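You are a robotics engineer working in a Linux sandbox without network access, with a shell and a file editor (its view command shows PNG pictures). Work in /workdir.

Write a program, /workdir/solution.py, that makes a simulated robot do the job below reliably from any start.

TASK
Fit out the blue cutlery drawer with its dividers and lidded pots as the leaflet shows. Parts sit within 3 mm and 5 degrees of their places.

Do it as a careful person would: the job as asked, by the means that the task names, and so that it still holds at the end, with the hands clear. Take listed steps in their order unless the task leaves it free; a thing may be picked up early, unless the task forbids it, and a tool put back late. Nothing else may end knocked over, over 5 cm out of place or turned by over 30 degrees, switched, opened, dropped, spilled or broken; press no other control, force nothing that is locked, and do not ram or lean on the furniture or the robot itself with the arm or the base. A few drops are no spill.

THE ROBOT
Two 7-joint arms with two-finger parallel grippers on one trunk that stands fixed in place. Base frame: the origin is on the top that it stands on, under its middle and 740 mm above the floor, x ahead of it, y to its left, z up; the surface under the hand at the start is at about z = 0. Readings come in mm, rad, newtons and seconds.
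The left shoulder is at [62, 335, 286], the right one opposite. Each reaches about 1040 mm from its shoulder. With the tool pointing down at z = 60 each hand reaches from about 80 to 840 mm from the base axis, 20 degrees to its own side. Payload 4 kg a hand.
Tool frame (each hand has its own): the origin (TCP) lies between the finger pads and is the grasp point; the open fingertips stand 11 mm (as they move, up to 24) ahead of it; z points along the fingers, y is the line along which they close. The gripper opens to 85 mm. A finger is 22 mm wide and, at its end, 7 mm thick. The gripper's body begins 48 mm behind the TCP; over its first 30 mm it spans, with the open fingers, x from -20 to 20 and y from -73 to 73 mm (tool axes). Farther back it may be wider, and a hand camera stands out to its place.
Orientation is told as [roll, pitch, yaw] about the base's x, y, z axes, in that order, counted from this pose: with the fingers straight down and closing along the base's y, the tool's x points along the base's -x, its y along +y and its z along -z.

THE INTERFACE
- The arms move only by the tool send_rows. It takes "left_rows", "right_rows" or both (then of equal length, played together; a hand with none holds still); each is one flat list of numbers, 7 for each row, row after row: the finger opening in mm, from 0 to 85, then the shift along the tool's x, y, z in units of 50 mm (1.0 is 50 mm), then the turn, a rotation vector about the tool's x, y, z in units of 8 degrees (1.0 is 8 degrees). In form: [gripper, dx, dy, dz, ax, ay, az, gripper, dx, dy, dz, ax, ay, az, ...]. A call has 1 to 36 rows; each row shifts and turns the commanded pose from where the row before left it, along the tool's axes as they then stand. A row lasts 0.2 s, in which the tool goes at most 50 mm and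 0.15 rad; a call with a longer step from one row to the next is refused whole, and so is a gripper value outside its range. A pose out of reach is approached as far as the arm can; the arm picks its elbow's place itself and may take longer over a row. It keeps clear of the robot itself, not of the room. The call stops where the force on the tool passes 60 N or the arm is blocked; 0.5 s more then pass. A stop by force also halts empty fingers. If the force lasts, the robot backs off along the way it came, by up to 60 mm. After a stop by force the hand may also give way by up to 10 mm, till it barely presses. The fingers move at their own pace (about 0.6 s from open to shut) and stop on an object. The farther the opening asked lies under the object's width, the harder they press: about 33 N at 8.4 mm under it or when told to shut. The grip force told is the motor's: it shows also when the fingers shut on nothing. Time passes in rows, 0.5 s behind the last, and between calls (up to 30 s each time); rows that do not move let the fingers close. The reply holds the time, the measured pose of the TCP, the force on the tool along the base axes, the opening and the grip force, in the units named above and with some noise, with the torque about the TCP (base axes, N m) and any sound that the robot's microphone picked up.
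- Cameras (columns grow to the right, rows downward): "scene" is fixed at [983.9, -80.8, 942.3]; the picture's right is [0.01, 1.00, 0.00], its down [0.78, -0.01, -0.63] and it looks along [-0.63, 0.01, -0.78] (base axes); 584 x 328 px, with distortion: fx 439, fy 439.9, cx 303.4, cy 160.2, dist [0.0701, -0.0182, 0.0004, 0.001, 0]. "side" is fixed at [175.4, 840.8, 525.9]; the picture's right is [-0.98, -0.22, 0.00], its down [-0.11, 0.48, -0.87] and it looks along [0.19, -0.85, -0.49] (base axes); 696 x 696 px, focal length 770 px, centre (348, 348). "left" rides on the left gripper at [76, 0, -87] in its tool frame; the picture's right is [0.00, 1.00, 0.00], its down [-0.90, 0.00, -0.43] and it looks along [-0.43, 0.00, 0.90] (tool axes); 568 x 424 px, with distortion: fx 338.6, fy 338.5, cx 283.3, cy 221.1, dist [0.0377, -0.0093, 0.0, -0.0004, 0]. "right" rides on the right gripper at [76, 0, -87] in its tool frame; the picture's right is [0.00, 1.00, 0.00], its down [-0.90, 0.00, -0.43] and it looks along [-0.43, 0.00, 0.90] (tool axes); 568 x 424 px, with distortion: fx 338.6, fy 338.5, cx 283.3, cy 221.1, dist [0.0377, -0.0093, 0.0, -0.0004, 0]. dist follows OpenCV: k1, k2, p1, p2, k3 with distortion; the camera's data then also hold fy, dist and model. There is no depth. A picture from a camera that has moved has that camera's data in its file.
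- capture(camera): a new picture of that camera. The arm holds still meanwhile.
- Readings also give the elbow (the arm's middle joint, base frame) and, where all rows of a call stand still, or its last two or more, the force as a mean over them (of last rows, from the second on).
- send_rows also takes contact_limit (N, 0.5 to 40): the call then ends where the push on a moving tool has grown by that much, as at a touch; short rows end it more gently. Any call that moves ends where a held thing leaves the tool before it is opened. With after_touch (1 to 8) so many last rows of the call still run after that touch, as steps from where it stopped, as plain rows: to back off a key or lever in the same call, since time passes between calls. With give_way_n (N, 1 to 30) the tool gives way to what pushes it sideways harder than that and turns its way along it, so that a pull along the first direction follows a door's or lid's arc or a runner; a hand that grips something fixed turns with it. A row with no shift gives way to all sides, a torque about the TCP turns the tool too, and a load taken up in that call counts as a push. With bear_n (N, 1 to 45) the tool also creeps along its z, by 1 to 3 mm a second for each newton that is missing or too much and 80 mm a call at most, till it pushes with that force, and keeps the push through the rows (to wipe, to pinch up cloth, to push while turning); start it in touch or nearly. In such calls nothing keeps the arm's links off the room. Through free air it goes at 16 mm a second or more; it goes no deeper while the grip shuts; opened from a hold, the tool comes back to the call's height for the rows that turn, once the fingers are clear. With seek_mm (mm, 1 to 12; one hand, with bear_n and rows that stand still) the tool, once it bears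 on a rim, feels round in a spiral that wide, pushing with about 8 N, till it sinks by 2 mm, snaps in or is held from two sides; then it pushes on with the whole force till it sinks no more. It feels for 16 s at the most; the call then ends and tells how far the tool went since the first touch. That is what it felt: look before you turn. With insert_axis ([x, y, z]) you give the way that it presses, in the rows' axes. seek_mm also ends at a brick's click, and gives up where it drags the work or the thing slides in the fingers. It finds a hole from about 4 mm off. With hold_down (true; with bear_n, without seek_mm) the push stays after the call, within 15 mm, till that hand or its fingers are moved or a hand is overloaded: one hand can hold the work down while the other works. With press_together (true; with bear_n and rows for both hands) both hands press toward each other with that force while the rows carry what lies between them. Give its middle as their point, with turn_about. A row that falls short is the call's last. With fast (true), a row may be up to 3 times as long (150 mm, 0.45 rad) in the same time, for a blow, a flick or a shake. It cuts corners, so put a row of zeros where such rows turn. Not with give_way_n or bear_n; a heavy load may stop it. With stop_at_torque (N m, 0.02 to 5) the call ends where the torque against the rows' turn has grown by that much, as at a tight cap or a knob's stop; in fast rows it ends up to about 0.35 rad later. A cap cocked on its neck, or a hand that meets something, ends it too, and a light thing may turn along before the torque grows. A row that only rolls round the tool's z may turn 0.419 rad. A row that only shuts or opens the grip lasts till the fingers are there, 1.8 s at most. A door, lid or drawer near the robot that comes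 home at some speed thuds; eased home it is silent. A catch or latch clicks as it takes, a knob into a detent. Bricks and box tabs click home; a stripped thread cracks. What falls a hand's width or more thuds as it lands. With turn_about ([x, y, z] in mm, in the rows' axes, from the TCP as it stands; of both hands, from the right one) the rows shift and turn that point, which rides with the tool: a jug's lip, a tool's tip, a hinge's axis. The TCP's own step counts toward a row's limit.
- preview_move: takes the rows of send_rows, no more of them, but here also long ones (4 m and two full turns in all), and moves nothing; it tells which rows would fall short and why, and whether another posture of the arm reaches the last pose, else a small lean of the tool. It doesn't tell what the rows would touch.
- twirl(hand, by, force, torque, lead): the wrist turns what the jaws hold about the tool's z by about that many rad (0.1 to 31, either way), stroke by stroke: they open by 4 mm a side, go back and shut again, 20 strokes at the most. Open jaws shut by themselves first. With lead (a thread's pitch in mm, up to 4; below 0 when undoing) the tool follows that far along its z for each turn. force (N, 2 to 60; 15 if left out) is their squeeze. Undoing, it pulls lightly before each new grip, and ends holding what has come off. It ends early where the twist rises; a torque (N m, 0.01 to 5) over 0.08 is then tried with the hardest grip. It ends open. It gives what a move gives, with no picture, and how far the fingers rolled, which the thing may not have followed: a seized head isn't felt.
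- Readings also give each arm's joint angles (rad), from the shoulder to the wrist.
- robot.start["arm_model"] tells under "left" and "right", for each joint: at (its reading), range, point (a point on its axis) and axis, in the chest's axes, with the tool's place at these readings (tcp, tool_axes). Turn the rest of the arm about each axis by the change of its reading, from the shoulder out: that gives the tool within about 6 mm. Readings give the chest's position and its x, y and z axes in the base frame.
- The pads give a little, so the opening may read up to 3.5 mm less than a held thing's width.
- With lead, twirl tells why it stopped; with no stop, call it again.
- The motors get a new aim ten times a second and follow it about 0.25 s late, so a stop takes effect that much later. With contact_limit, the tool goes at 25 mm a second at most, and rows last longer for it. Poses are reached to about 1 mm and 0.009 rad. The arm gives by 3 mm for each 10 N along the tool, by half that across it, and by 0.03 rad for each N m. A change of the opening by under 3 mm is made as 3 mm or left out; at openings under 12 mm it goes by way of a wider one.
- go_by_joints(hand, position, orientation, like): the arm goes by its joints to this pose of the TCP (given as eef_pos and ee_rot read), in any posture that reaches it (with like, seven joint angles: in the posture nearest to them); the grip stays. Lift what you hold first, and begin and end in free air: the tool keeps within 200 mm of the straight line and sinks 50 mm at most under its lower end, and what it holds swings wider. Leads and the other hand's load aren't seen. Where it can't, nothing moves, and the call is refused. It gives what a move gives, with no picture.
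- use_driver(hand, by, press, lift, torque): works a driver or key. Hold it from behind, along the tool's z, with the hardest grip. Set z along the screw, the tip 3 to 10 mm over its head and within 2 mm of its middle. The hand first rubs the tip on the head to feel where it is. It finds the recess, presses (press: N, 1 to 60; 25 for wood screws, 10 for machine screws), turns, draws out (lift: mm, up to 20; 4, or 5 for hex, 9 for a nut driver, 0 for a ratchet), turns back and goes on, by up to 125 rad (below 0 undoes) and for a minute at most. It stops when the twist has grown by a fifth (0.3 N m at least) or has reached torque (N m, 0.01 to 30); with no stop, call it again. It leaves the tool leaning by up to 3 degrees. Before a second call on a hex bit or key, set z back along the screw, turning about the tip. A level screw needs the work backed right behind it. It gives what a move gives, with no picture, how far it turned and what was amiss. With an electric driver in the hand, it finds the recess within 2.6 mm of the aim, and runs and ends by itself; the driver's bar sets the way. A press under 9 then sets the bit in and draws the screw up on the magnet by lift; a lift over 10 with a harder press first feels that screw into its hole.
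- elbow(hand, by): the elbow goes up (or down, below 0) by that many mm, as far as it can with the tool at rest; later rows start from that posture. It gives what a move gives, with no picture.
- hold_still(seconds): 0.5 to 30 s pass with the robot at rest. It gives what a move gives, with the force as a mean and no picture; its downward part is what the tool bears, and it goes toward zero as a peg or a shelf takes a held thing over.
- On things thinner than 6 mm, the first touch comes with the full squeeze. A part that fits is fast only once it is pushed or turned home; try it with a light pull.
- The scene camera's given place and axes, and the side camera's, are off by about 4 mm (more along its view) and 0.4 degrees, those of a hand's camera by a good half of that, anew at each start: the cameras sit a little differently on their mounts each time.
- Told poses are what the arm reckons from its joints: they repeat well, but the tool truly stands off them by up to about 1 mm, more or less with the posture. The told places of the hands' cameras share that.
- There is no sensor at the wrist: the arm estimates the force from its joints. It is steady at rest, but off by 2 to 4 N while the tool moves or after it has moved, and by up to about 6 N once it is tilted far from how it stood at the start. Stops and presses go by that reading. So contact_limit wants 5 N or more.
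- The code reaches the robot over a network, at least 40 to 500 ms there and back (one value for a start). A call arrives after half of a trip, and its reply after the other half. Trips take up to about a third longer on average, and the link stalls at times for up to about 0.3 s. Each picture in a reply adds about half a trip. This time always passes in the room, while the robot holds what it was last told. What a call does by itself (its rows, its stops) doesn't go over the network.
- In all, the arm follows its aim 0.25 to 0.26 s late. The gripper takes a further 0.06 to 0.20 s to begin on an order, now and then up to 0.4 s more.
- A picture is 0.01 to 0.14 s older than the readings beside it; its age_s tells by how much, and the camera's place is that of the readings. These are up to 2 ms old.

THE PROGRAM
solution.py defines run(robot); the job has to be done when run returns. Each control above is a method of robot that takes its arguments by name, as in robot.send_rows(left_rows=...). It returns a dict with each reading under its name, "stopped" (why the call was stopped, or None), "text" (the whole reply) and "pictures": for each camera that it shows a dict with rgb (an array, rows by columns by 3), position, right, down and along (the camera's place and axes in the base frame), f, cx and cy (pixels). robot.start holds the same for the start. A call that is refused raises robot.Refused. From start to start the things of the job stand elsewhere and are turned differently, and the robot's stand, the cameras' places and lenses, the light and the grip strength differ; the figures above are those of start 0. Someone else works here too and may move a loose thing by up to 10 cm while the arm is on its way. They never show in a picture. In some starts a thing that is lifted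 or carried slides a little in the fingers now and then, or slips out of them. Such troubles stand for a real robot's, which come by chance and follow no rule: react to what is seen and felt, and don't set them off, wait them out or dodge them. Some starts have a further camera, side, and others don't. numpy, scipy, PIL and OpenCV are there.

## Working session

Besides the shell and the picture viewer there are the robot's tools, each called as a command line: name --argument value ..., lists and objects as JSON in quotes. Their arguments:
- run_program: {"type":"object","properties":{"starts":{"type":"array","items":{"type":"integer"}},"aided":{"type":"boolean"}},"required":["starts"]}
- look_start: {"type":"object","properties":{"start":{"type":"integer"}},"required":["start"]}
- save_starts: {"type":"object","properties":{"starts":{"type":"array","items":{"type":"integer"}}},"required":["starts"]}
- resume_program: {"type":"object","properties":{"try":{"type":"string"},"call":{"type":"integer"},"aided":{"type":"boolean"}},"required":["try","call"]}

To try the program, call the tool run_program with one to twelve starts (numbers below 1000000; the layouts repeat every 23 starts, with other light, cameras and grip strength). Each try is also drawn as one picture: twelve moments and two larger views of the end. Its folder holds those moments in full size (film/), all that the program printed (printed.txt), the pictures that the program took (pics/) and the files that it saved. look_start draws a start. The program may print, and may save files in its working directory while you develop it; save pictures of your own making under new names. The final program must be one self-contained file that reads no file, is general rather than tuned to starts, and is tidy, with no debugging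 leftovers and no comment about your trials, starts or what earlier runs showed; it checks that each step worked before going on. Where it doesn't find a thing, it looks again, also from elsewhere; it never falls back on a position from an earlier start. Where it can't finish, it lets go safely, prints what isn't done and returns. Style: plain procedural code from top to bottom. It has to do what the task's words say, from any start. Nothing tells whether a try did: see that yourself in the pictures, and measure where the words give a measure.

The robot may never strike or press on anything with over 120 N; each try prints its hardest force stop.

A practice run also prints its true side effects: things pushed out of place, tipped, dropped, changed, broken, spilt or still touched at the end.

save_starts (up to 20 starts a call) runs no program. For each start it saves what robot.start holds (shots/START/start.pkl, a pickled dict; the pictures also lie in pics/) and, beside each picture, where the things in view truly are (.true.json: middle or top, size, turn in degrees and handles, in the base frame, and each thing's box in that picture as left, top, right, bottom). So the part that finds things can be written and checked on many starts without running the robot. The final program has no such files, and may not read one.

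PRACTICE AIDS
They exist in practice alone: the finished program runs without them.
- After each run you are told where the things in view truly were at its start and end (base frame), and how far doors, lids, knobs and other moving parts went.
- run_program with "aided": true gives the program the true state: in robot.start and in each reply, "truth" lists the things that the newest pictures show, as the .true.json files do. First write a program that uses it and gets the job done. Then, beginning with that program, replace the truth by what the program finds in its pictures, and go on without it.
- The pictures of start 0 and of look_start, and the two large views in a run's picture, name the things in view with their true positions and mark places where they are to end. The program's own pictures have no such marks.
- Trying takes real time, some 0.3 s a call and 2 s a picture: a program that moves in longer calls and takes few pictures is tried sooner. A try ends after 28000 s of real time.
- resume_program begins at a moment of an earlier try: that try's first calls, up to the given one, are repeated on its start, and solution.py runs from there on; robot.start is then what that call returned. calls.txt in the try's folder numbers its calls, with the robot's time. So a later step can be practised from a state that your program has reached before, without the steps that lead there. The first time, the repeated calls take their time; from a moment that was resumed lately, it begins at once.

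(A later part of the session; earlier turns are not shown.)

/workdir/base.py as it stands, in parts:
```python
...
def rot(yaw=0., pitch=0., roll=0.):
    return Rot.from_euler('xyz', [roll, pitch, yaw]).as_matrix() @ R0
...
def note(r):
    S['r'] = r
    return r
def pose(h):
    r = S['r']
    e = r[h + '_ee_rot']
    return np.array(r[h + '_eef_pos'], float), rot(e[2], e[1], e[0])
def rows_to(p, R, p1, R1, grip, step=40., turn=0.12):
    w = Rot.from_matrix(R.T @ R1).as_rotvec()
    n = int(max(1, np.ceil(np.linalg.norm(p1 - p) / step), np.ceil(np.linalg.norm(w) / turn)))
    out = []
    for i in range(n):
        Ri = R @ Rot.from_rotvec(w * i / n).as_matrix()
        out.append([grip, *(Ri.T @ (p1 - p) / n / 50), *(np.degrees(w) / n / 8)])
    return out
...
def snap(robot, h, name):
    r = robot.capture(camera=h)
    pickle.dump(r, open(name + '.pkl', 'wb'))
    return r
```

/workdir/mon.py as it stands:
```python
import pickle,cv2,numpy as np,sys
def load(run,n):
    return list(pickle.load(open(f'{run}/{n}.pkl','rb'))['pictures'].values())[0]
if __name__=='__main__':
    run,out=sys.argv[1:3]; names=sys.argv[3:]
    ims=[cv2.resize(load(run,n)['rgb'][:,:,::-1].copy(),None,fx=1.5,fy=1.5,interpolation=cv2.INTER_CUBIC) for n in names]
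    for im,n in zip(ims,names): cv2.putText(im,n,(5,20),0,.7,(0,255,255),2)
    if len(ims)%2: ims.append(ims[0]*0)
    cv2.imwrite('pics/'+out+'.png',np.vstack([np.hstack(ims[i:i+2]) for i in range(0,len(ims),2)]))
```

View /workdir/pics/a.png

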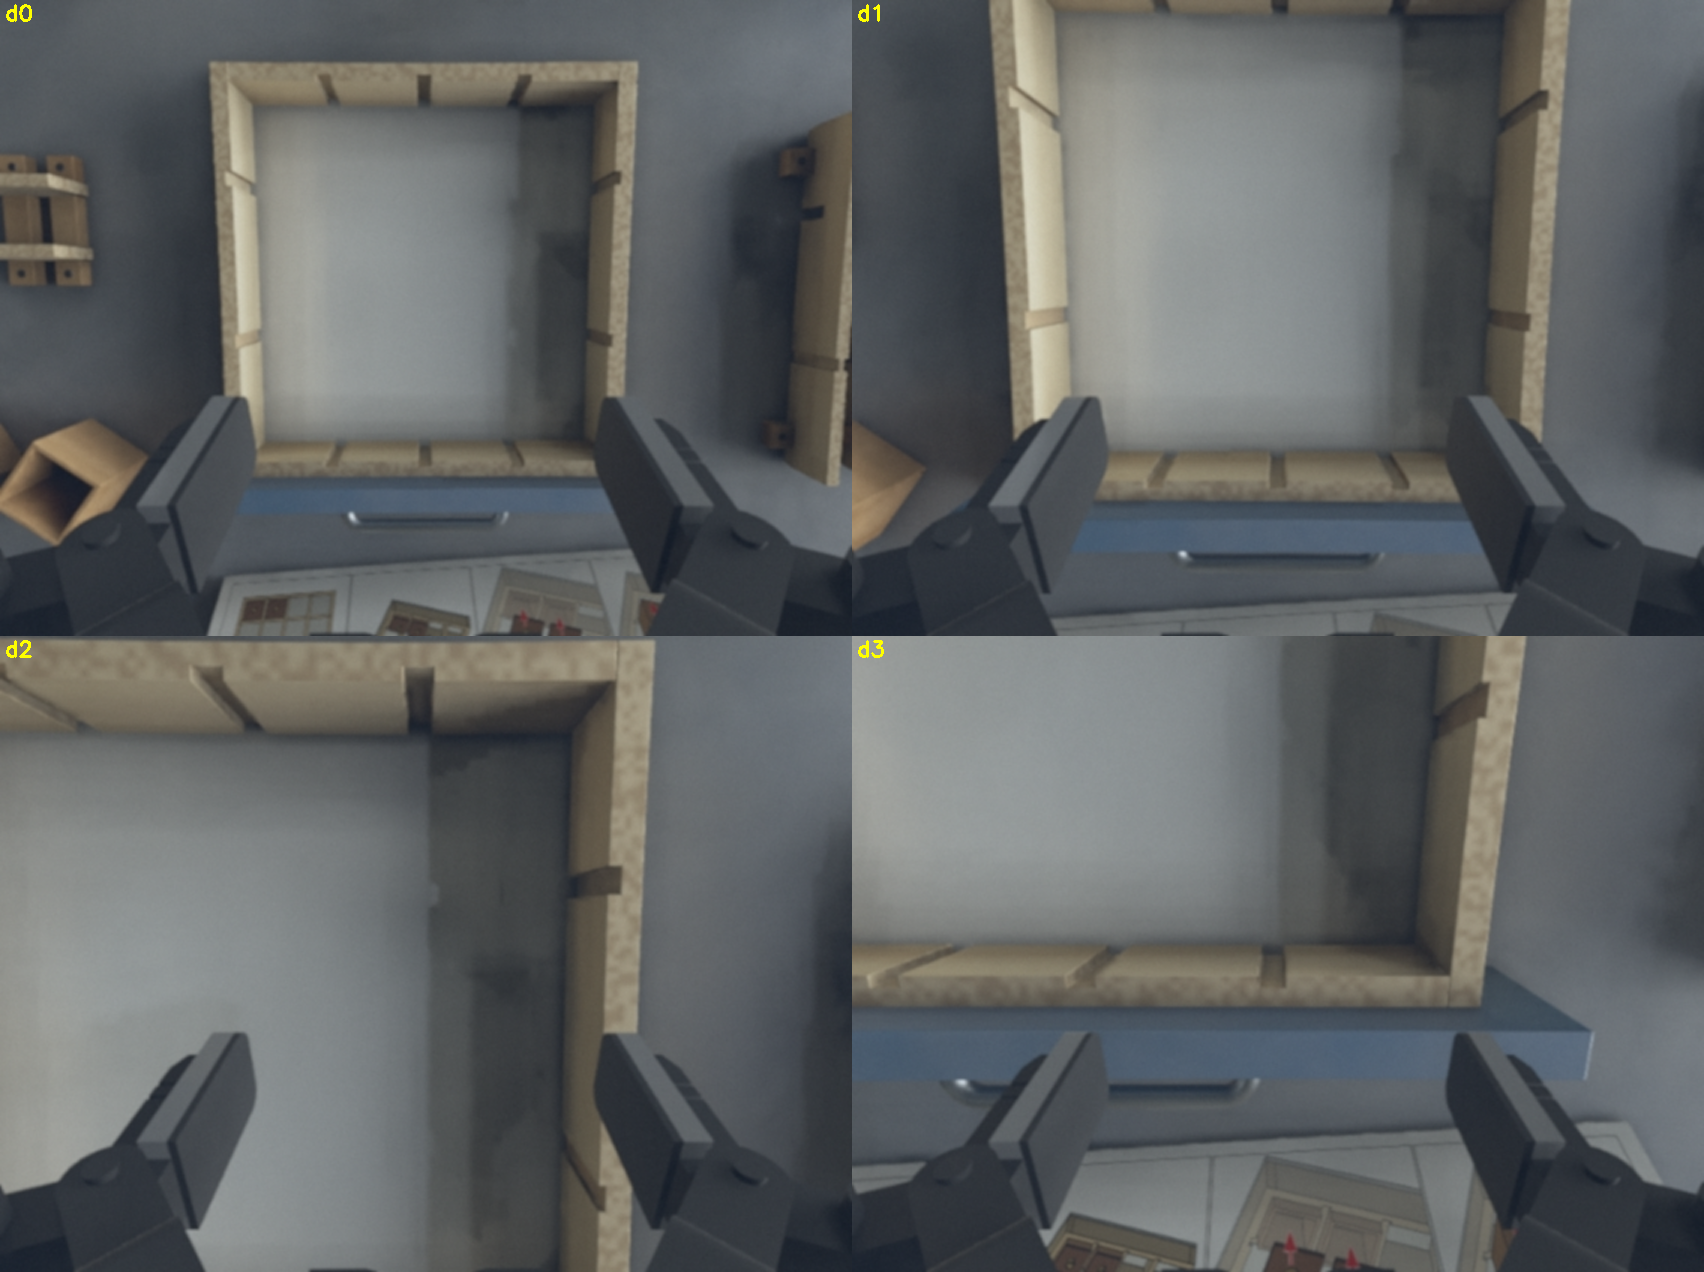

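View /workdir/pics/b.png

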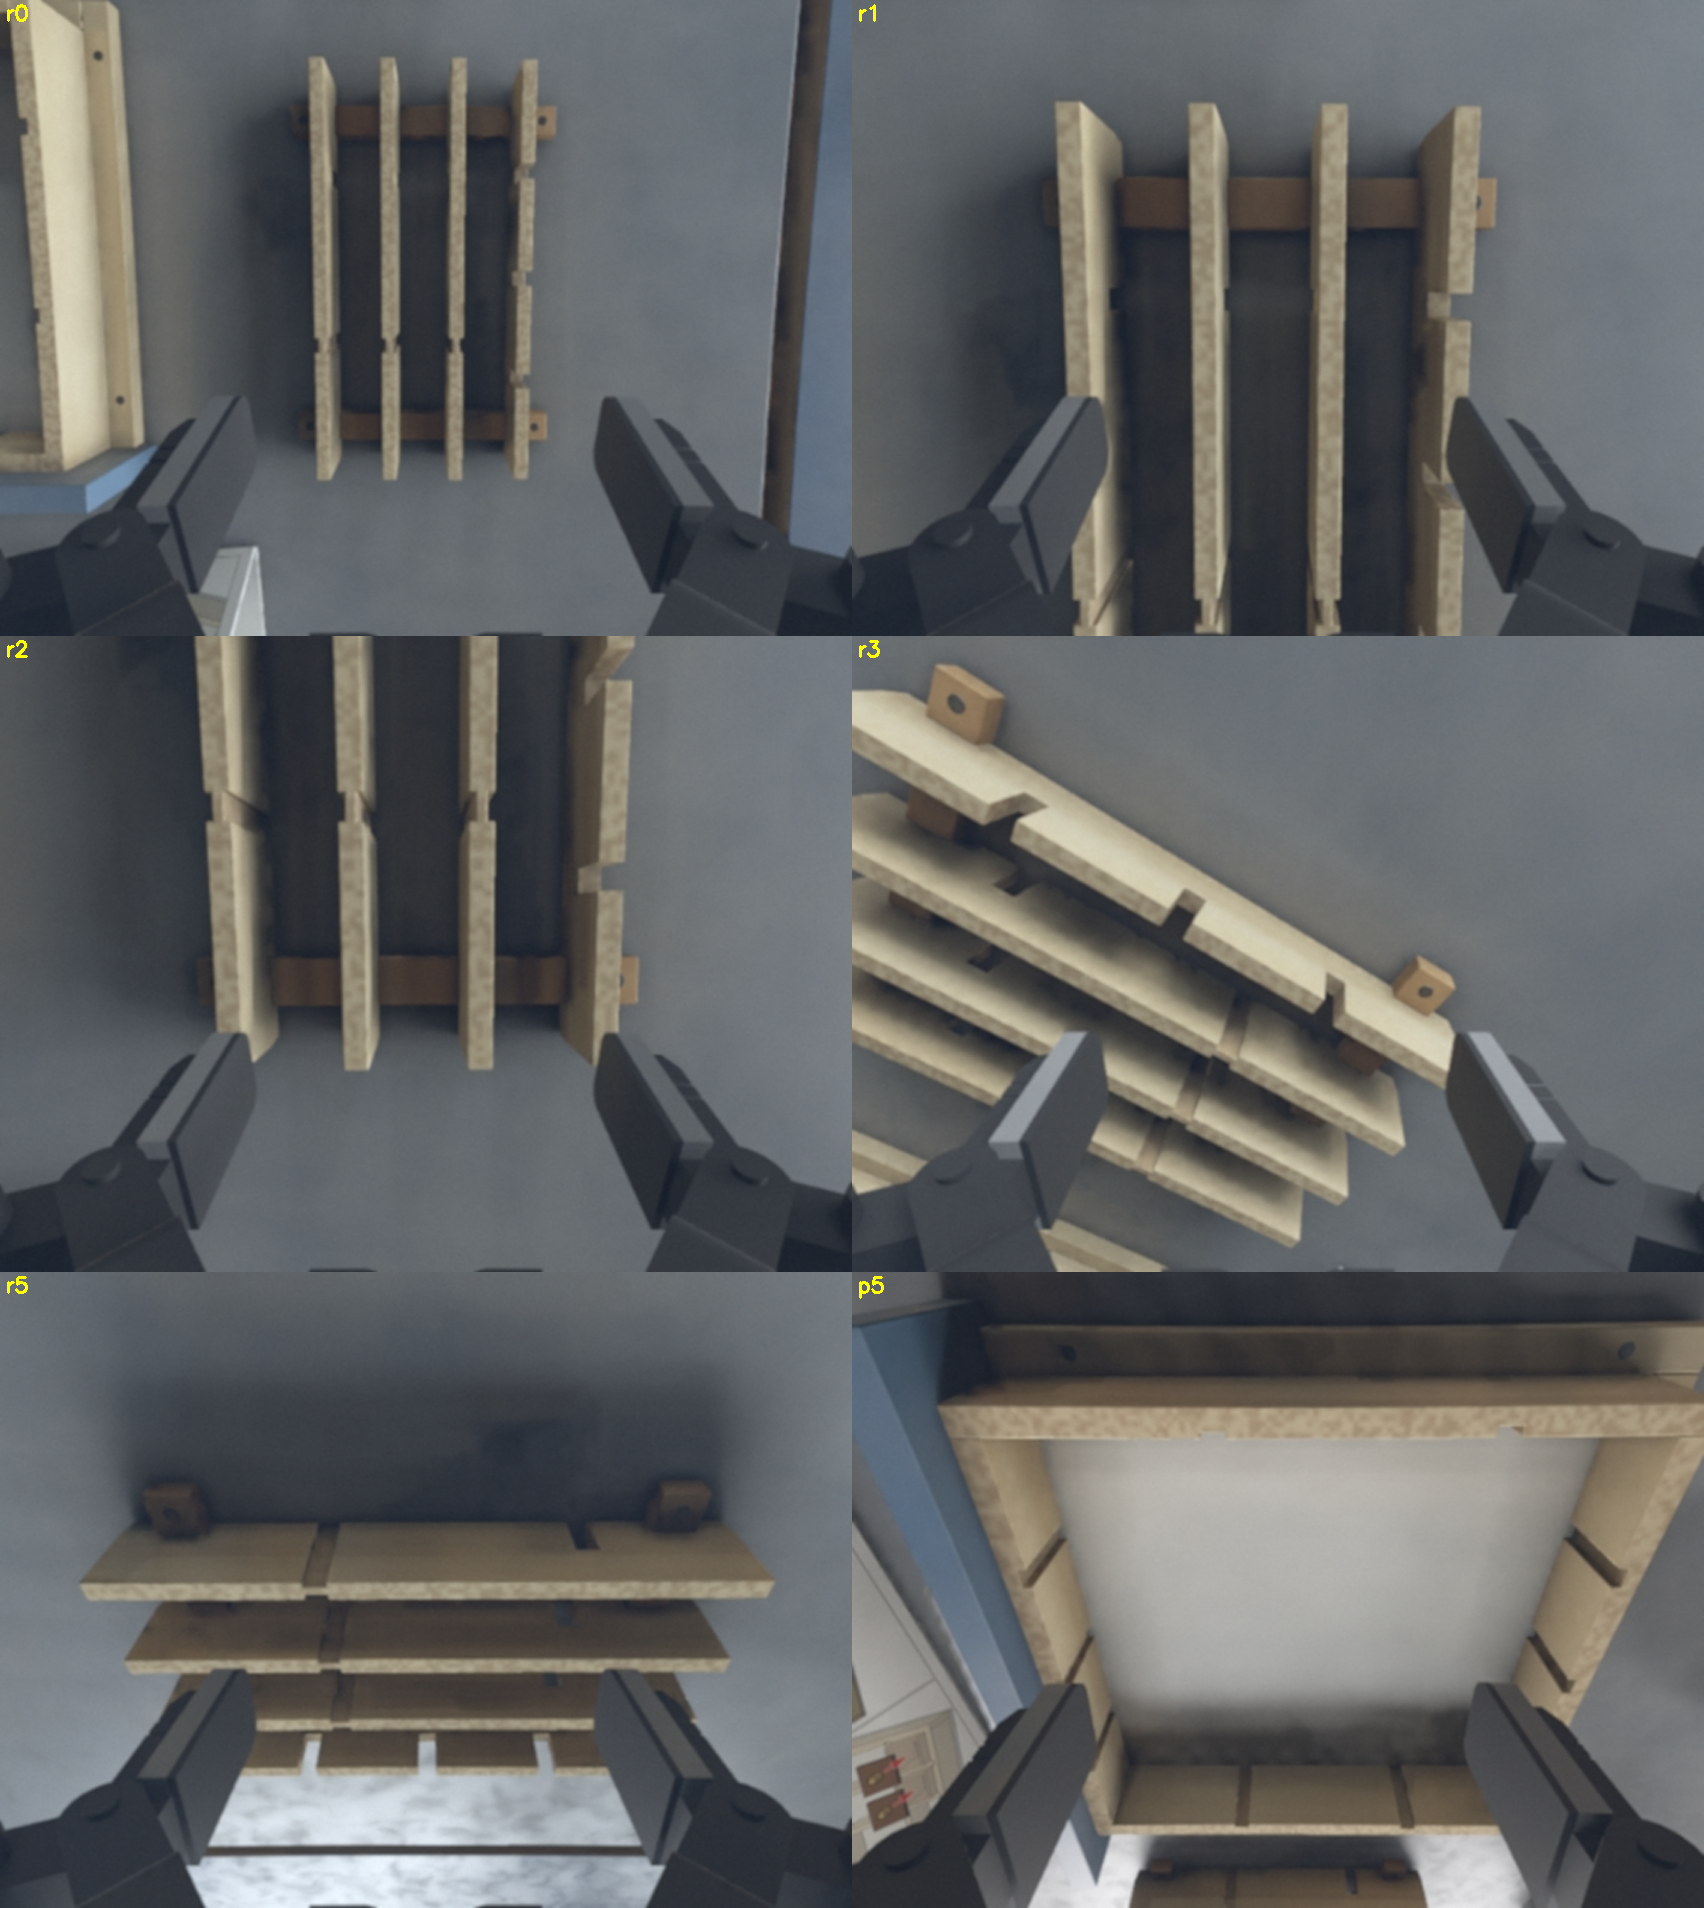

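View /workdir/pics/c.png

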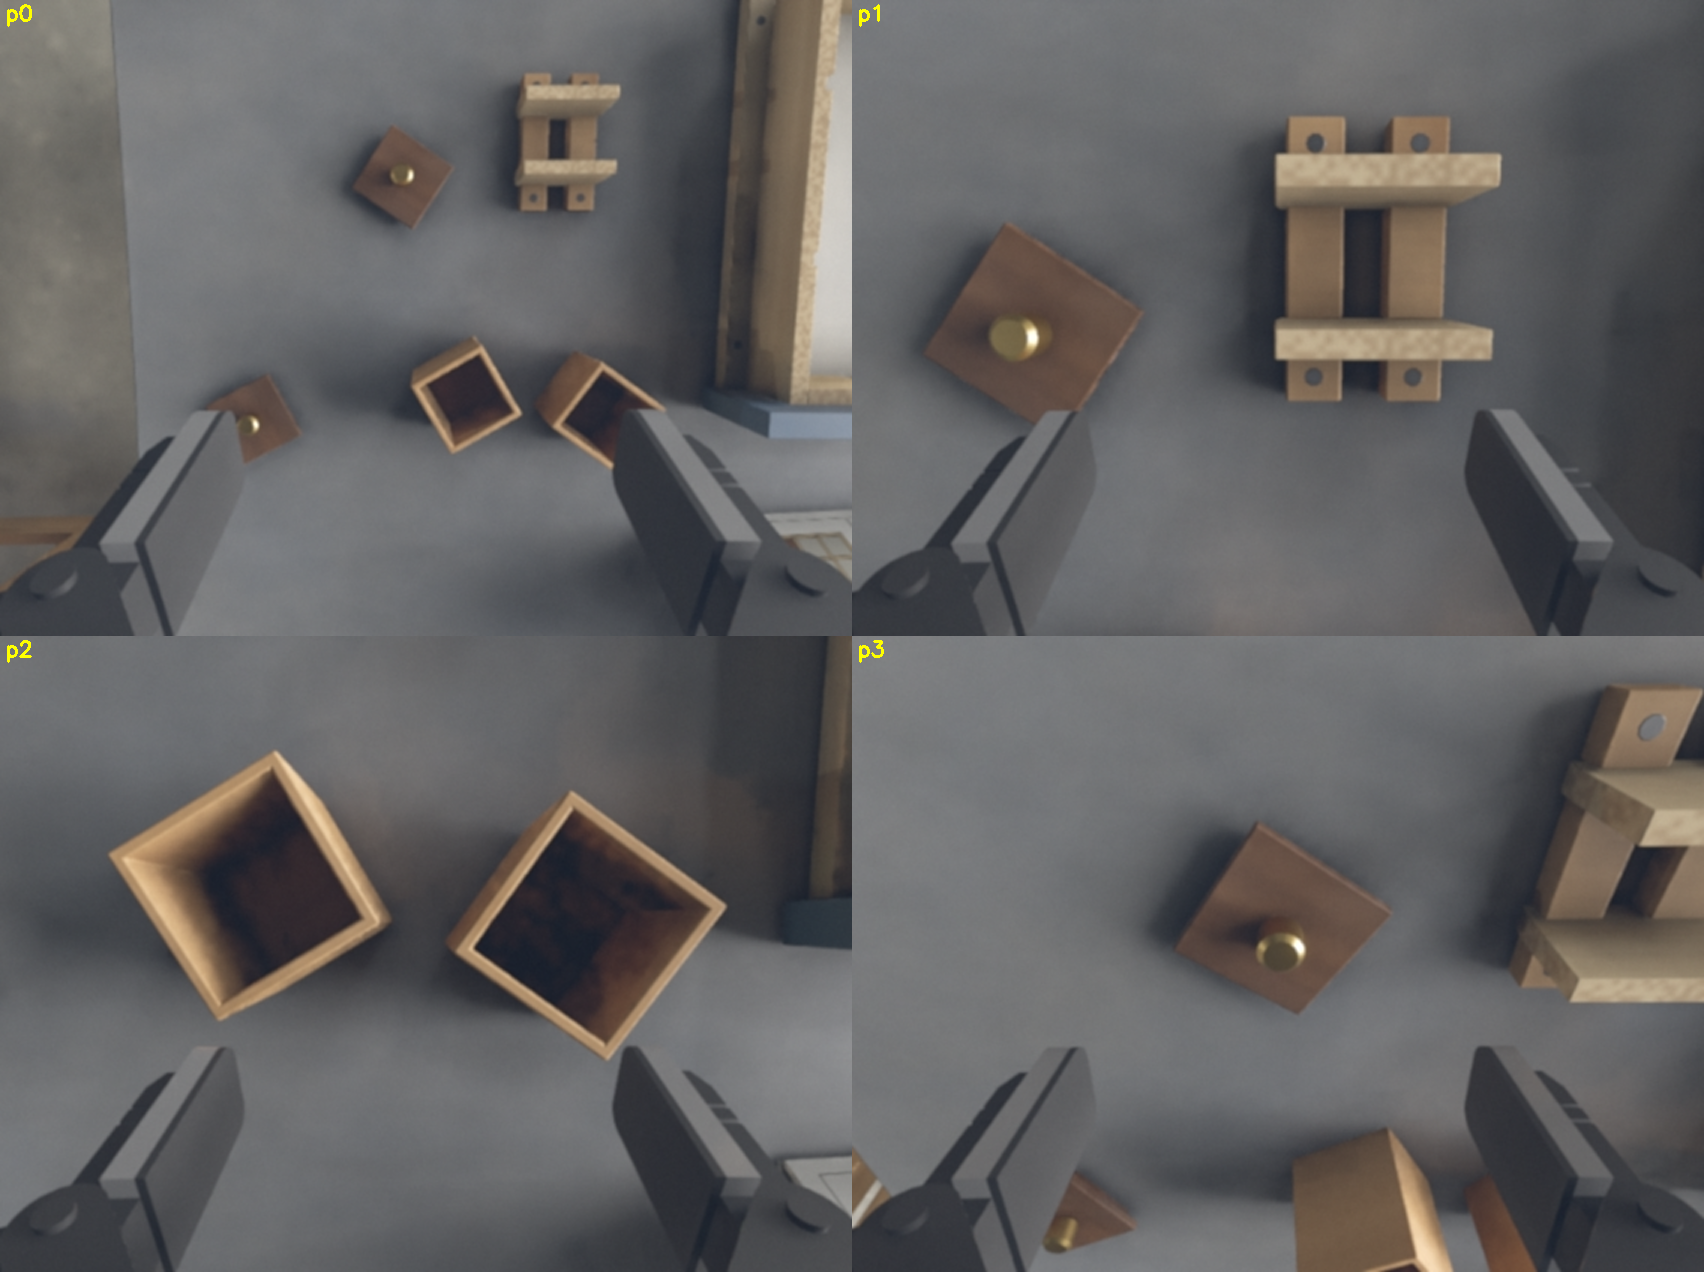

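```bash
cd /workdir; python3 -c "
from mon import *
for n in ['d0','p0']:
    print({k:v for k,v in load('runs/005_start1',n).items() if k!='rgb'})
import pickle
for s in range(23):
    d=pickle.load(open(f'shots/{s}/start.pkl','rb'))['pictures']
    print(s,[(d[c]['f'],d[c]['cx'],d[c]['cy'],d[c]['dist'][:2]) for c in ['left','right']])
"; cat base.py > solution.py; cat >> solution.py <<'E'
C={}
def go(robot,h,p1,R1,grip=85,step=40.,turn=0.12,still=0,tag='',**kw):
    p,R=C[h]; p1=np.array(p1,float)
    rows=rows_to(p,R,p1,R1,grip,step,turn)+[[grip,0,0,0,0,0,0]]*still
    r=note(robot.send_rows(**{h+'_rows':[float(v) for row in rows for v in row]},**kw))
    C[h]=(p1,R1)
    p,R=pose(h)
    print(tag,np.round(p1,1),'err',np.round(p-p1,1),np.round(Rot.from_matrix(R@R1.T).as_rotvec()*1000,0),r['stopped'],r[h+'_force'],r['clock'])
    return r
def run(robot):
    note(robot.start)
    for h in ['left','right']: C[h]=pose(h)
    h='left'
    go(robot,h,[340,20,150],rot())
    for i in range(3): go(robot,h,[340,20,150],rot(),tag='still')
    r=note(robot.hold_still(seconds=2)); print(pose(h)[0],r['left_ee_rot'])
    for i in range(1,7): go(robot,h,[340+.3*i,20,150],rot(),tag='x')
    for i in range(5,-1,-1): go(robot,h,[340+.3*i,20,150],rot(),tag='x')
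    for i in range(1,7): go(robot,h,[340,20+.3*i,150],rot(),tag='y')
    for i in range(5,-1,-1): go(robot,h,[340,20+.3*i,150],rot(),tag='y')
    for i in range(1,7): go(robot,h,[340,20,150],rot(.002*i),tag='yaw')
    for i in range(5,-1,-1): go(robot,h,[340,20,150],rot(.002*i),tag='yaw')
    for i in range(1,7): go(robot,h,[340,20,150-5*i],rot(),tag='z')
    for i in range(5,-1,-1): go(robot,h,[340,20,150-5*i],rot(),tag='z')
    for d in [[50,0,0],[0,50,0],[-50,0,0],[0,-50,0],[0,0,50]]:
        go(robot,h,np.array([340,20,150])+d,rot(),tag='out')
        go(robot,h,np.array([340,20,150]),rot(),tag='back')
    snap(robot,h,'a')
    r=robot.hold_still(seconds=.5); print(r['text'])
    r=robot.preview_move(left_rows=[85,0,0,0,0,0,11.25]); print(r)
E
```

```text
{'position': array([340.2, -48.8, 419.8]), 'right': array([3.5e-03, 1.0e+00, 9.0e-04]), 'down': array([ 0.9958, -0.0036,  0.0924]), 'along': array([ 9.240e-02,  6.000e-04, -9.958e-01]), 'f': 338.6, 'cx': 283.3, 'cy': 221.1, 'fy': 338.5, 'dist': array([ 0.0377, -0.0093,  0.    , -0.0004,  0.    ]), 'model': 'radial', 'age_s': 0.047}
{'position': array([ 399.4, -450.5,  419.3]), 'right': array([-0.003 ,  1.    , -0.0012]), 'down': array([0.9954, 0.003 , 0.0952]), 'along': array([ 9.520e-02, -9.000e-04, -9.954e-01]), 'f': 338.6, 'cx': 283.3, 'cy': 221.1, 'fy': 338.5, 'dist': array([ 0.0377, -0.0093,  0.    , -0.0004,  0.    ]), 'model': 'radial', 'age_s': 0.027}
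0 [(338.6, 283.3, 221.1, array([ 0.0377, -0.0093])), (338.6, 283.3, 221.1, array([ 0.0377, -0.0093]))]
1 [(338.6, 283.3, 221.1, array([ 0.0377, -0.0093])), (338.6, 283.3, 221.1, array([ 0.0377, -0.0093]))]
2 [(338.6, 283.3, 221.1, array([ 0.0377, -0.0093])), (338.6, 283.3, 221.1, array([ 0.0377, -0.0093]))]
3 [(338.6, 283.3, 221.1, array([ 0.0377, -0.0093])), (338.6, 283.3, 221.1, array([ 0.0377, -0.0093]))]
4 [(338.6, 283.3, 221.1, array([ 0.0377, -0.0093])), (338.6, 283.3, 221.1, array([ 0.0377, -0.0093]))]
5 [(338.6, 283.3, 221.1, array([ 0.0377, -0.0093])), (338.6, 283.3, 221.1, array([ 0.0377, -0.0093]))]
6 [(338.6, 283.3, 221.1, array([ 0.0377, -0.0093])), (338.6, 283.3, 221.1, array([ 0.0377, -0.0093]))]
7 [(338.6, 283.3, 221.1, array([ 0.0377, -0.0093])), (338.6, 283.3, 221.1, array([ 0.0377, -0.0093]))]
8 [(338.6, 283.3, 221.1, array([ 0.0377, -0.0093])), (338.6, 283.3, 221.1, array([ 0.0377, -0.0093]))]
9 [(338.6, 283.3, 221.1, array([ 0.0377, -0.0093])), (338.6, 283.3, 221.1, array([ 0.0377, -0.0093]))]
10 [(338.6, 283.3, 221.1, array([ 0.0377, -0.0093])), (338.6, 283.3, 221.1, array([ 0.0377, -0.0093]))]
11 [(338.6, 283.3, 221.1, array([ 0.0377, -0.0093])), (338.6, 283.3, 221.1, array([ 0.0377, -0.0093]))]
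12 [(338.6, 283.3, 221.1, array([ 0.0377, -0.0093])), (338.6, 283.3, 221.1, array([ 0.0377, -0.0093]))]
13 [(338.6, 283.3, 221.1, array([ 0.0377, -0.0093])), (338.6, 283.3, 221.1, array([ 0.0377, -0.0093]))]
14 [(338.6, 283.3, 221.1, array([ 0.0377, -0.0093])), (338.6, 283.3, 221.1, array([ 0.0377, -0.0093]))]
15 [(338.6, 283.3, 221.1, array([ 0.0377, -0.0093])), (338.6, 283.3, 221.1, array([ 0.0377, -0.0093]))]
16 [(338.6, 283.3, 221.1, array([ 0.0377, -0.0093])), (338.6, 283.3, 221.1, array([ 0.0377, -0.0093]))]
17 [(338.6, 283.3, 221.1, array([ 0.0377, -0.0093])), (338.6, 283.3, 221.1, array([ 0.0377, -0.0093]))]
18 [(338.6, 283.3, 221.1, array([ 0.0377, -0.0093])), (338.6, 283.3, 221.1, array([ 0.0377, -0.0093]))]
19 [(338.6, 283.3, 221.1, array([ 0.0377, -0.0093])), (338.6, 283.3, 221.1, array([ 0.0377, -0.0093]))]
20 [(338.6, 283.3, 221.1, array([ 0.0377, -0.0093])), (338.6, 283.3, 221.1, array([ 0.0377, -0.0093]))]
21 [(338.6, 283.3, 221.1, array([ 0.0377, -0.0093])), (338.6, 283.3, 221.1, array([ 0.0377, -0.0093]))]
22 [(338.6, 283.3, 221.1, array([ 0.0377, -0.0093])), (338.6, 283.3, 221.1, array([ 0.0377, -0.0093]))]
```

run_program --starts '[1]'

```text
start 1: the program ran to its end; ended at 74 s after 66 calls; force stops 0; side effects: none; picture: runs/006_start1/film.png
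truly, at the start (base frame, mm): cross divider middle [360.0, 395.0, 23.0], turned 0.0 degrees; long divider middle [360.0, 350.0, 23.0], turned 180.0 degrees; long divider middle [360.0, 305.0, 23.0], turned 180.0 degrees; long divider middle [360.0, 260.0, 23.0], turned 180.0 degrees; short divider middle [270.0, -350.0, 23.0], turned -90.0 degrees; beech pot middle [495.0, -323.0, 32.0], turned -126.0 degrees; walnut lid middle [320.0, -469.0, 13.0], turned 56.0 degrees; short divider middle [320.0, -350.0, 23.0], turned -90.0 degrees; beech pot middle [483.0, -423.0, 32.0], turned 120.0 degrees; walnut lid middle [512.0, -590.0, 13.0], turned 28.0 degrees; leaflet middle [677.0, -5.0, 133.0], turned -86.0 degrees; cutlery drawer middle [366.0, -50.0, 40.0], turned 90.0 degrees
truly, at the end (base frame, mm): cross divider middle [360.0, 395.0, 23.0], turned 0.0 degrees; long divider middle [360.0, 350.0, 23.0], turned 180.0 degrees; long divider middle [360.0, 305.0, 23.0], turned 180.0 degrees; long divider middle [360.0, 260.0, 23.0], turned 180.0 degrees; short divider middle [270.0, -350.0, 23.0], turned -90.0 degrees; beech pot middle [495.0, -323.0, 32.0], turned -126.0 degrees; walnut lid middle [320.0, -469.0, 13.0], turned 56.0 degrees; short divider middle [320.0, -350.0, 23.0], turned -90.0 degrees; beech pot middle [483.0, -423.0, 32.0], turned 120.0 degrees; walnut lid middle [512.0, -590.0, 13.0], turned 28.0 degrees; cutlery drawer middle [366.0, -50.0, 40.0], turned 90.0 degrees; leaflet middle [677.0, -5.0, 133.0], turned -86.0 degrees
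e [-1.3, 0.6, 1.9] 48.0
z [340.  20. 135.] err [-0.5  0.   0. ] [0. 0. 0.] None [-1.3, 0.0, 1.1] 49.0
z [340.  20. 130.] err [-0.3  0.1  0.1] [0. 0. 0.] None [-1.0, 0.0, 0.9] 50.1
z [340.  20. 125.] err [-0.9  0.7 -0.2] [0. 0. 0.] None [-1.5, 1.2, 0.4] 51.1
z [340.  20. 120.] err [-1.   0.7  0. ] [0. 0. 0.] None [-0.8, 2.1, 1.0] 52.2
z [340.  20. 125.] err [-0.1  0.1  0.3] [-2.  0.  0.] None [-1.0, 2.0, 0.3] 53.2
z [340.  20. 130.] err [-0.8  0.8  0.1] [0. 0. 2.] None [-1.9, 1.4, 0.8] 54.2
z [340.  20. 135.] err [-0.4 -0.1  0.4] [-2.  0.  0.] None [-1.2, 1.0, 0.7] 55.2
z [340.  20. 140.] err [-0.4  0.2  0.6] [0. 0. 0.] None [-1.1, 0.5, 0.4] 56.3
z [340.  20. 145.] err [-0.5  0.3  0. ] [0. 0. 0.] None [-2.0, 1.8, -0.4] 57.3
z [340.  20. 150.] err [-0.7  0.4 -0.4] [0. 0. 0.] None [-2.5, 0.6, 0.1] 58.4
out [390.  20. 150.] err [ 0.1  0.8 -0.2] [0. 4. 0.] None [-1.3, -0.2, 0.7] 59.7
back [340.  20. 150.] err [-0.4  0.1  0.1] [-2. -3. -0.] None [-0.3, 0.8, -0.3] 60.9
out [340.  70. 150.] err [-1.   0.2  0.3] [-2.  0.  0.] None [-0.7, -0.4, -0.2] 62.3
back [340.  20. 150.] err [-0.8 -0.1  0.1] [2. 0. 0.] None [-0.7, 0.9, 1.4] 63.5
out [290.  20. 150.] err [-1.2  0.6  0.4] [ 0. -2.  0.] None [-1.7, 0.4, 0.2] 64.8
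back [340.  20. 150.] err [-0.3 -0.1  0.2] [0. 2. 0.] None [-3.0, 0.3, -1.1] 66.1
out [340. -30. 150.] err [-0.5  0.1 -0.2] [ 2.  2. -0.] None [-2.3, 0.6, 0.4] 67.5
back [340.  20. 150.] err [-0.7  0.   0.8] [-4. -2. -0.] None [-0.4, 1.0, -0.1] 68.7
out [340.  20. 200.] err [-0.6  0.3  0.4] [-2. -0.  2.] None [-0.3, 0.8, 0.1] 69.9
back [340.  20. 150.] err [-0.2 -0.3 -0.1] [-0.  2.  2.] None [-1.4, -0.4, 0.2] 71.2
clock: 73.0
left_eef_pos: [339.6, 19.8, 150.4]
left_ee_rot: [0.0, 0.0, 0.0]
left_force: [-1.1, -0.4, 0.3]
left_mean force: [-1.04, -0.37, 0.28]
left_moment: [0.15, 0.02, 0.11]
left_finger_gap: 85.1
left_finger_force: 0.0
left_joint angles: [0.496, 0.494, -0.478, 1.831, 0.286, 0.885, 2.033]
left_elbow: [236.2, 241.9, 657.9]
right_eef_pos: [455.2, -296.9, 267.4]
right_ee_rot: [0.002, -0.002, -0.002]
right_force: [-0.1, 0.0, -0.5]
right_mean force: [-0.02, -0.04, -0.57]
right_moment: [0.06, -0.04, 0.05]
right_finger_gap: 85.1
right_finger_force: 0.1
right_joint angles: [-0.78, 0.721, -1.525, 1.672, 0.726, 1.463, 2.316]
right_elbow: [245.9, -530.0, 606.0]
chest position: [-0.0, -0.1, 285.8]
chest axes: [[1.0, 0.0, 0.0], [0.0, 1.0, 0.0], [0.0, 0.0, 1.0]]
{'stopped': None, 'text': 'every row is in reach', 'every row is in reach': '', 'pictures': {}}
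```

```bash
cd /workdir; head -43 runs/006_start1/printed.txt
```

```text
 [340.  20. 150.] err [-0.6  0.  -0.2] [ 2. -2.  0.] None [-1.7, 1.1, 0.0] 2.1
still [340.  20. 150.] err [-0.1  0.2  0.3] [0. 0. 0.] None [-1.5, 1.3, 0.0] 3.1
still [340.  20. 150.] err [-0.1  0.2  0.3] [0. 0. 0.] None [-1.6, 1.2, -0.1] 4.2
still [340.  20. 150.] err [-0.1  0.2  0.3] [0. 0. 0.] None [-1.5, 1.3, 0.0] 5.3
[339.9  20.2 150.3] [0.0, 0.0, 0.0]
x [340.3  20.  150. ] err [-0.4  0.2  0.3] [0. 0. 0.] None [-1.5, 1.3, 0.0] 9.2
x [340.6  20.  150. ] err [-0.7  0.2  0.3] [0. 0. 0.] None [-1.5, 1.3, -0.1] 10.2
x [340.9  20.  150. ] err [-1.   0.2  0.3] [0. 0. 0.] None [-1.5, 1.3, 0.0] 11.2
x [341.2  20.  150. ] err [-0.1  0.1  0.1] [0. 0. 0.] None [-1.5, 0.5, 0.2] 12.3
x [341.5  20.  150. ] err [-0.5  0.   0.2] [0. 0. 0.] None [-1.5, 0.4, 0.3] 13.4
x [341.8  20.  150. ] err [-0.8  0.   0.2] [0. 0. 0.] None [-1.6, 0.5, 0.3] 14.4
x [341.5  20.  150. ] err [-0.5  0.   0.2] [0. 0. 0.] None [-1.5, 0.5, 0.2] 15.5
x [341.2  20.  150. ] err [-0.2  0.   0.2] [0. 0. 0.] None [-1.4, 0.5, 0.2] 16.5
x [340.9  20.  150. ] err [0.1 0.  0.2] [0. 0. 0.] None [-1.5, 0.4, 0.2] 17.6
x [340.6  20.  150. ] err [-0.9  0.   0.2] [0. 0. 0.] None [-1.4, 0.6, 0.5] 18.7
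x [340.3  20.  150. ] err [-0.5  0.1  0.2] [0. 0. 0.] None [-1.4, 0.6, 0.6] 19.8
x [340.  20. 150.] err [-0.2  0.1  0.2] [0. 0. 0.] None [-1.5, 0.5, 0.6] 20.8
y [340.   20.3 150. ] err [-0.2 -0.2  0.2] [0. 0. 0.] None [-1.4, 0.5, 0.6] 21.9
y [340.   20.6 150. ] err [-0.2 -0.5  0.2] [0. 0. 0.] None [-1.5, 0.5, 0.5] 22.9
y [340.   20.9 150. ] err [-0.5 -0.3  0.2] [0. 0. 0.] None [-1.4, 0.0, 1.2] 24.0
y [340.   21.2 150. ] err [-0.6 -0.6  0. ] [0. 0. 0.] None [-1.4, 0.0, 1.3] 24.9
y [340.   21.5 150. ] err [-0.6  0.8 -0.3] [0. 0. 0.] None [-1.2, -0.8, 0.6] 26.0
y [340.   21.8 150. ] err [-0.6 -0.4 -0.1] [0. 0. 0.] None [-1.3, 0.2, 0.6] 27.0
y [340.   21.5 150. ] err [-0.6 -0.1  0. ] [0. 0. 0.] None [-1.3, 0.2, 0.6] 28.0
y [340.   21.2 150. ] err [-0.6  0.2  0. ] [0. 0. 0.] None [-1.3, 0.2, 0.6] 29.0
y [340.   20.9 150. ] err [-0.6  0.5  0. ] [0. 0. 0.] None [-1.3, 0.2, 0.7] 30.1
y [340.   20.6 150. ] err [ 0.2  0.2 -0.2] [0. 0. 0.] None [-0.9, 0.1, 0.4] 31.0
y [340.   20.3 150. ] err [-0.6 -0.1 -0.2] [0. 0. 0.] None [-1.1, 0.0, 0.2] 32.1
y [340.  20. 150.] err [-0.6  0.2 -0.3] [0. 0. 0.] None [-1.1, -0.1, 0.2] 33.1
yaw [340.  20. 150.] err [-0.6  0.2 -0.3] [ 0.  0. -2.] None [-1.2, 0.0, 0.3] 34.1
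yaw [340.  20. 150.] err [-0.6  0.2 -0.3] [ 0.  0. -4.] None [-1.1, 0.0, 0.2] 35.2
yaw [340.  20. 150.] err [-0.6  0.2 -0.3] [ 0.  0. -6.] None [-1.1, 0.0, 0.2] 36.3
yaw [340.  20. 150.] err [-0.6  0.2 -0.3] [0. 0. 1.] None [-1.7, -0.1, 0.0] 37.4
yaw [340.  20. 150.] err [-0.5  0.2 -0.3] [ 0.  0. -1.] None [-1.6, 0.0, 0.0] 38.4
yaw [340.  20. 150.] err [-0.6  0.2 -0.3] [ 0.  0. -3.] None [-1.6, -0.1, 0.0] 39.4
yaw [340.  20. 150.] err [-0.6  0.2 -0.3] [ 0.  0. -1.] None [-1.7, -0.1, -0.1] 40.5
yaw [340.  20. 150.] err [-0.6  0.2 -0.3] [0. 0. 1.] None [-1.7, 0.0, -0.1] 41.6
yaw [340.  20. 150.] err [-0.6  0.2 -0.3] [0. 0. 3.] None [-1.6, 0.0, 0.0] 42.7
yaw [340.  20. 150.] err [-0.5  0.2 -0.3] [0. 0. 5.] None [-1.7, 0.0, 0.0] 43.8
yaw [340.  20. 150.] err [-0.5  0.2 -0.3] [ 0.  0. -2.] None [-1.0, 0.6, 0.1] 44.9
yaw [340.  20. 150.] err [-0.6  0.2 -0.3] [0. 0. 0.] None [-1.1, 0.5, 0.0] 45.9
z [340.  20. 145.] err [-0.9  0.   0.5] [0. 1. 0.] None [0.4, 1.0, 1.1] 46.9
z [340.  20. 140.] err [-0.9  0.2 -0.2] [0. 0. 0.] None [-1.3, 0.6, 1.9] 48.0
```

```bash
cd /workdir; cat >> base.py <<'E'
C={}
CAM=np.array([76,0,-87.])
def go(robot,h,p1,R1,grip=85,step=40.,turn=0.12,still=0,tag='',**kw):
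    p,R=C[h]; p1=np.array(p1,float)
    rows=rows_to(p,R,p1,R1,grip,step,turn)+[[grip,0,0,0,0,0,0]]*still
    for i in range(0,len(rows),36):
        r=note(robot.send_rows(**{h+'_rows':[float(v) for row in rows[i:i+36] for v in row]},**kw))
    C[h]=(p1,R1)
    p,R=pose(h)
    if r['stopped']: C[h]=(p,R)
    print(tag,h,np.round(p1,1),'err',np.round(p-p1,1),np.round(Rot.from_matrix(R@R1.T).as_rotvec()*1000,0),r['stopped'],r[h+'_force'],r[h+'_moment'],r[h+'_finger_gap'],r[h+'_finger_force'],r['clock'],r[h+'_joint angles'])
    return r
def D(yaw=0,pitch=0,roll=0): return rot(*np.radians([yaw,pitch,roll]))
def view(robot,h,cam,yaw,pitch,name,grip=85):
    R=D(yaw,pitch)
    go(robot,h,np.array(cam,float)-R@CAM,R,grip)
    snap(robot,h,name)
E
cat base.py > solution.py; cat >> solution.py <<'E'
def run(robot):
    note(robot.start)
    for h in ['left','right']: C[h]=pose(h)
    h='left'
    go(robot,'right',[400,-400,330],D())
    view(robot,'right',[280,-330,260],0,-50,'z')
    go(robot,h,[360,260,120],D(),30); snap(robot,h,'g0')
    go(robot,h,[360,260,45],D(),30,step=20); snap(robot,h,'g1')
    go(robot,h,[360,260,45],D(),0); snap(robot,h,'g2')
    go(robot,h,[360,260,150],D(),0,step=20); snap(robot,h,'g3')
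    go(robot,h,[340,-50,130],D(),0); snap(robot,h,'g4')
    go(robot,h,[400,-50,280],D(90),0)
    # right camera looks along +x at the divider's end
    view(robot,'right',[260,-190,250],0,-60,'e0')
    go(robot,h,[400,-20,280],D(75),0);snap(robot,'right','e1')
    view(robot,'right',[260,-230,250],0,-60,'e2')
    go(robot,h,[480,-100,280],D(30),0);snap(robot,'right','e3')
    view(robot,'right',[260,-200,230],15,-60,'e4')
    view(robot,'right',[260,-400,330],0,-20,'e5')
    go(robot,h,[360,260,150],D(),0)
    go(robot,h,[360,260,70],D(),0,step=20)
    r=go(robot,h,[360,260,45],D(),0,step=5,contact_limit=8); print(r['text'])
    go(robot,h,C[h][0],D(),30)
    go(robot,h,[360,260,250],D(),30)
    h='right'
    go(robot,h,[320,-350,200],D(-90),30)
    go(robot,h,[320,-350,120],D(-90),30); snap(robot,h,'s0')
    go(robot,h,[320,-350,45],D(-90),30,step=20); snap(robot,h,'s1')
    go(robot,h,[320,-350,45],D(-90),0); snap(robot,h,'s2')
    go(robot,h,[320,-350,150],D(-90),0,step=20); snap(robot,h,'s3')
    go(robot,h,[420,-50,250],D(-90),0)
    view(robot,'left',[300,200,240],0,-60,'t')
    go(robot,h,[430,50,250],D(-90),0)
    view(robot,'left',[320,80,220],0,-60,'t0')
    go(robot,h,[430,50,250],D(-45),0);snap(robot,'left','t1')
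    go(robot,h,[430,70,250],D(-5),0);snap(robot,'left','t2')
    view(robot,'left',[300,300,300],0,-20,'t')
    go(robot,h,[320,-350,150],D(-90),0)
    go(robot,h,[320,-350,70],D(-90),0,step=20)
    r=go(robot,h,[320,-350,45],D(-90),0,step=5,contact_limit=8)
    go(robot,h,C[h][0],D(-90),30)
    go(robot,h,[320,-350,150],D(-90),30)
    go(robot,h,[320,-469,120],D(-34),40); snap(robot,h,'k0')
    go(robot,h,[320,-469,36],D(-34),40,step=20); snap(robot,h,'k1')
    go(robot,h,[320,-469,36],D(-34),0); snap(robot,h,'k2')
    go(robot,h,[320,-469,150],D(-34),0); snap(robot,h,'k3')
    go(robot,h,[420,-50,250],D(-90),0)
    view(robot,'left',[300,200,240],0,-60,'t')
    go(robot,h,[430,50,250],D(-90),0)
    view(robot,'left',[320,80,215],0,-60,'u0')
    view(robot,'left',[330,80,180],0,-80,'u1')
E
```

```text
(no output)
```

run_program --starts '[1]'

```text
start 1: the program ran to its end; ended at 112 s after 73 calls; force stops 0; side effects: none; picture: runs/007_start1/film.png
truly, at the start (base frame, mm): cross divider middle [360.0, 395.0, 23.0], turned 0.0 degrees; long divider middle [360.0, 350.0, 23.0], turned 180.0 degrees; long divider middle [360.0, 305.0, 23.0], turned 180.0 degrees; long divider middle [360.0, 260.0, 23.0], turned 180.0 degrees; short divider middle [270.0, -350.0, 23.0], turned -90.0 degrees; beech pot middle [495.0, -323.0, 32.0], turned -126.0 degrees; walnut lid middle [320.0, -469.0, 13.0], turned 56.0 degrees; short divider middle [320.0, -350.0, 23.0], turned -90.0 degrees; beech pot middle [483.0, -423.0, 32.0], turned 120.0 degrees; walnut lid middle [512.0, -590.0, 13.0], turned 28.0 degrees; leaflet middle [677.0, -5.0, 133.0], turned -86.0 degrees; cutlery drawer middle [366.0, -50.0, 40.0], turned 90.0 degrees
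truly, at the end (base frame, mm): cross divider middle [360.0, 395.0, 23.0], turned 0.0 degrees; long divider middle [360.0, 350.0, 23.0], turned 180.0 degrees; long divider middle [360.0, 305.0, 23.0], turned 180.0 degrees; long divider middle [361.0, 260.0, 23.0], turned 180.0 degrees; short divider middle [270.0, -350.0, 23.0], turned -90.0 degrees; beech pot middle [495.0, -323.0, 32.0], turned -126.0 degrees; walnut lid middle [320.0, -469.0, 13.0], turned 56.0 degrees; short divider middle [320.0, -350.0, 23.0], turned -90.0 degrees; beech pot middle [483.0, -423.0, 32.0], turned 120.0 degrees; walnut lid middle [512.0, -590.0, 13.0], turned 28.0 degrees; cutlery drawer middle [366.0, -50.0, 40.0], turned 90.0 degrees; leaflet middle [677.0, -5.0, 133.0], turned -86.0 degrees
 right [ 320. -350.  150.] err [ -30.3 -164.4   41.1] [ -22.  263. -174.] None [0.8, -0.5, -0.4] [0.47, 0.11, 0.05] 0.0 17.9 81.7 [-1.367, 0.586, -1.213, 1.948, 0.6, 1.325, 1.283]
 right [ 320. -350.   70.] err [ -51.  -163.4   43.1] [ -22.  265. -171.] None [0.7, 0.0, -0.3] [0.1, 0.23, 0.12] 0.0 18.0 83.3 [-1.304, 0.688, -1.077, 2.112, 0.75, 1.112, 1.161]
 right [ 320. -350.   45.] err [ -57.1 -164.3   44.3] [ -22.  265. -171.] None [-0.3, -0.2, 1.7] [0.26, -0.22, 0.31] 0.0 18.3 85.2 [-1.288, 0.735, -1.038, 2.152, 0.82, 1.058, 1.105]
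 right [ 320. -350.   45.] err [ -57.1 -164.3   44.4] [ -22.  263. -171.] None [-0.2, -0.3, 1.6] [0.28, -0.21, 0.3] 30.0 0.0 86.5 [-1.288, 0.733, -1.038, 2.154, 0.82, 1.058, 1.105]
 right [ 320. -350.  150.] err [ -29.8 -163.6   41.3] [ -24.  263. -170.] None [1.0, -0.5, -1.1] [0.12, 0.11, -0.06] 30.0 0.1 88.2 [-1.365, 0.585, -1.213, 1.948, 0.599, 1.323, 1.283]
 right [ 320. -469.  120.] err [ -57.5 -162.    47.5] [ -22.  264. -175.] None [2.0, 1.9, 0.3] [-0.18, 0.2, 0.18] 40.1 0.0 90.9 [-1.592, 0.888, -1.377, 1.819, 0.909, 1.529, 2.32]
 right [ 320. -469.   36.] err [ -79.3 -161.4   50.1] [ -21.  264. -177.] None [2.4, -1.5, 0.5] [0.33, 0.22, 0.04] 40.1 0.0 93.5 [-1.599, 1.005, -1.271, 1.96, 1.063, 1.382, 2.218]
 right [ 320. -469.   36.] err [ -79.2 -161.6   50.9] [ -22.  263. -175.] None [2.2, -1.3, 0.2] [0.32, 0.23, 0.0] 0.0 17.6 95.3 [-1.599, 1.004, -1.272, 1.96, 1.063, 1.382, 2.22]
 right [ 320. -469.  150.] err [ -49.4 -161.9   47.3] [ -24.  262. -175.] None [1.6, -0.6, -0.5] [0.07, 0.24, -0.08] 0.0 17.8 97.3 [-1.585, 0.852, -1.41, 1.759, 0.866, 1.588, 2.349]
 right [420. -50. 250.] err [  42.5 -187.    -3.2] [ -25.  266. -173.] None [1.8, -0.2, -0.5] [0.08, 0.18, -0.01] 0.0 17.3 101.8 [-0.356, 0.693, -0.995, 1.417, 0.421, 1.557, 0.754]
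 left [413.3 200.  262.3] err [-5.7  6.1  1.6] [  4. 145.   9.] None [-4.0, -1.5, 3.2] [0.32, 0.35, 0.35] 85.1 0.0 105.2 [-1.271, 0.072, -2.1, 2.531, 1.674, 0.677, 0.887]
 right [430.  50. 250.] err [  57.9 -189.2  -10.1] [ -29.  269. -171.] None [1.9, -0.8, 1.2] [0.1, 0.25, 0.13] 0.0 18.1 107.2 [-0.087, 0.801, -0.951, 1.222, 0.445, 1.611, 0.611]
 left [433.3  80.  237.3] err [-9.3  6.  -2.2] [  5. 145.   9.] None [-3.1, -0.7, 2.0] [0.42, 0.05, 0.19] 85.1 0.2 109.0 [-1.346, -0.389, -2.178, 2.299, 1.468, 0.396, 0.829]
 left [428.9  80.  239.7] err [-8.9  6.  -1.5] [  4. 144.   3.] None [-4.0, 0.2, 3.1] [0.36, 0.51, 0.14] 85.1 0.0 111.4 [-1.3, -0.679, -2.285, 2.461, 2.009, 0.724, -0.045]
```

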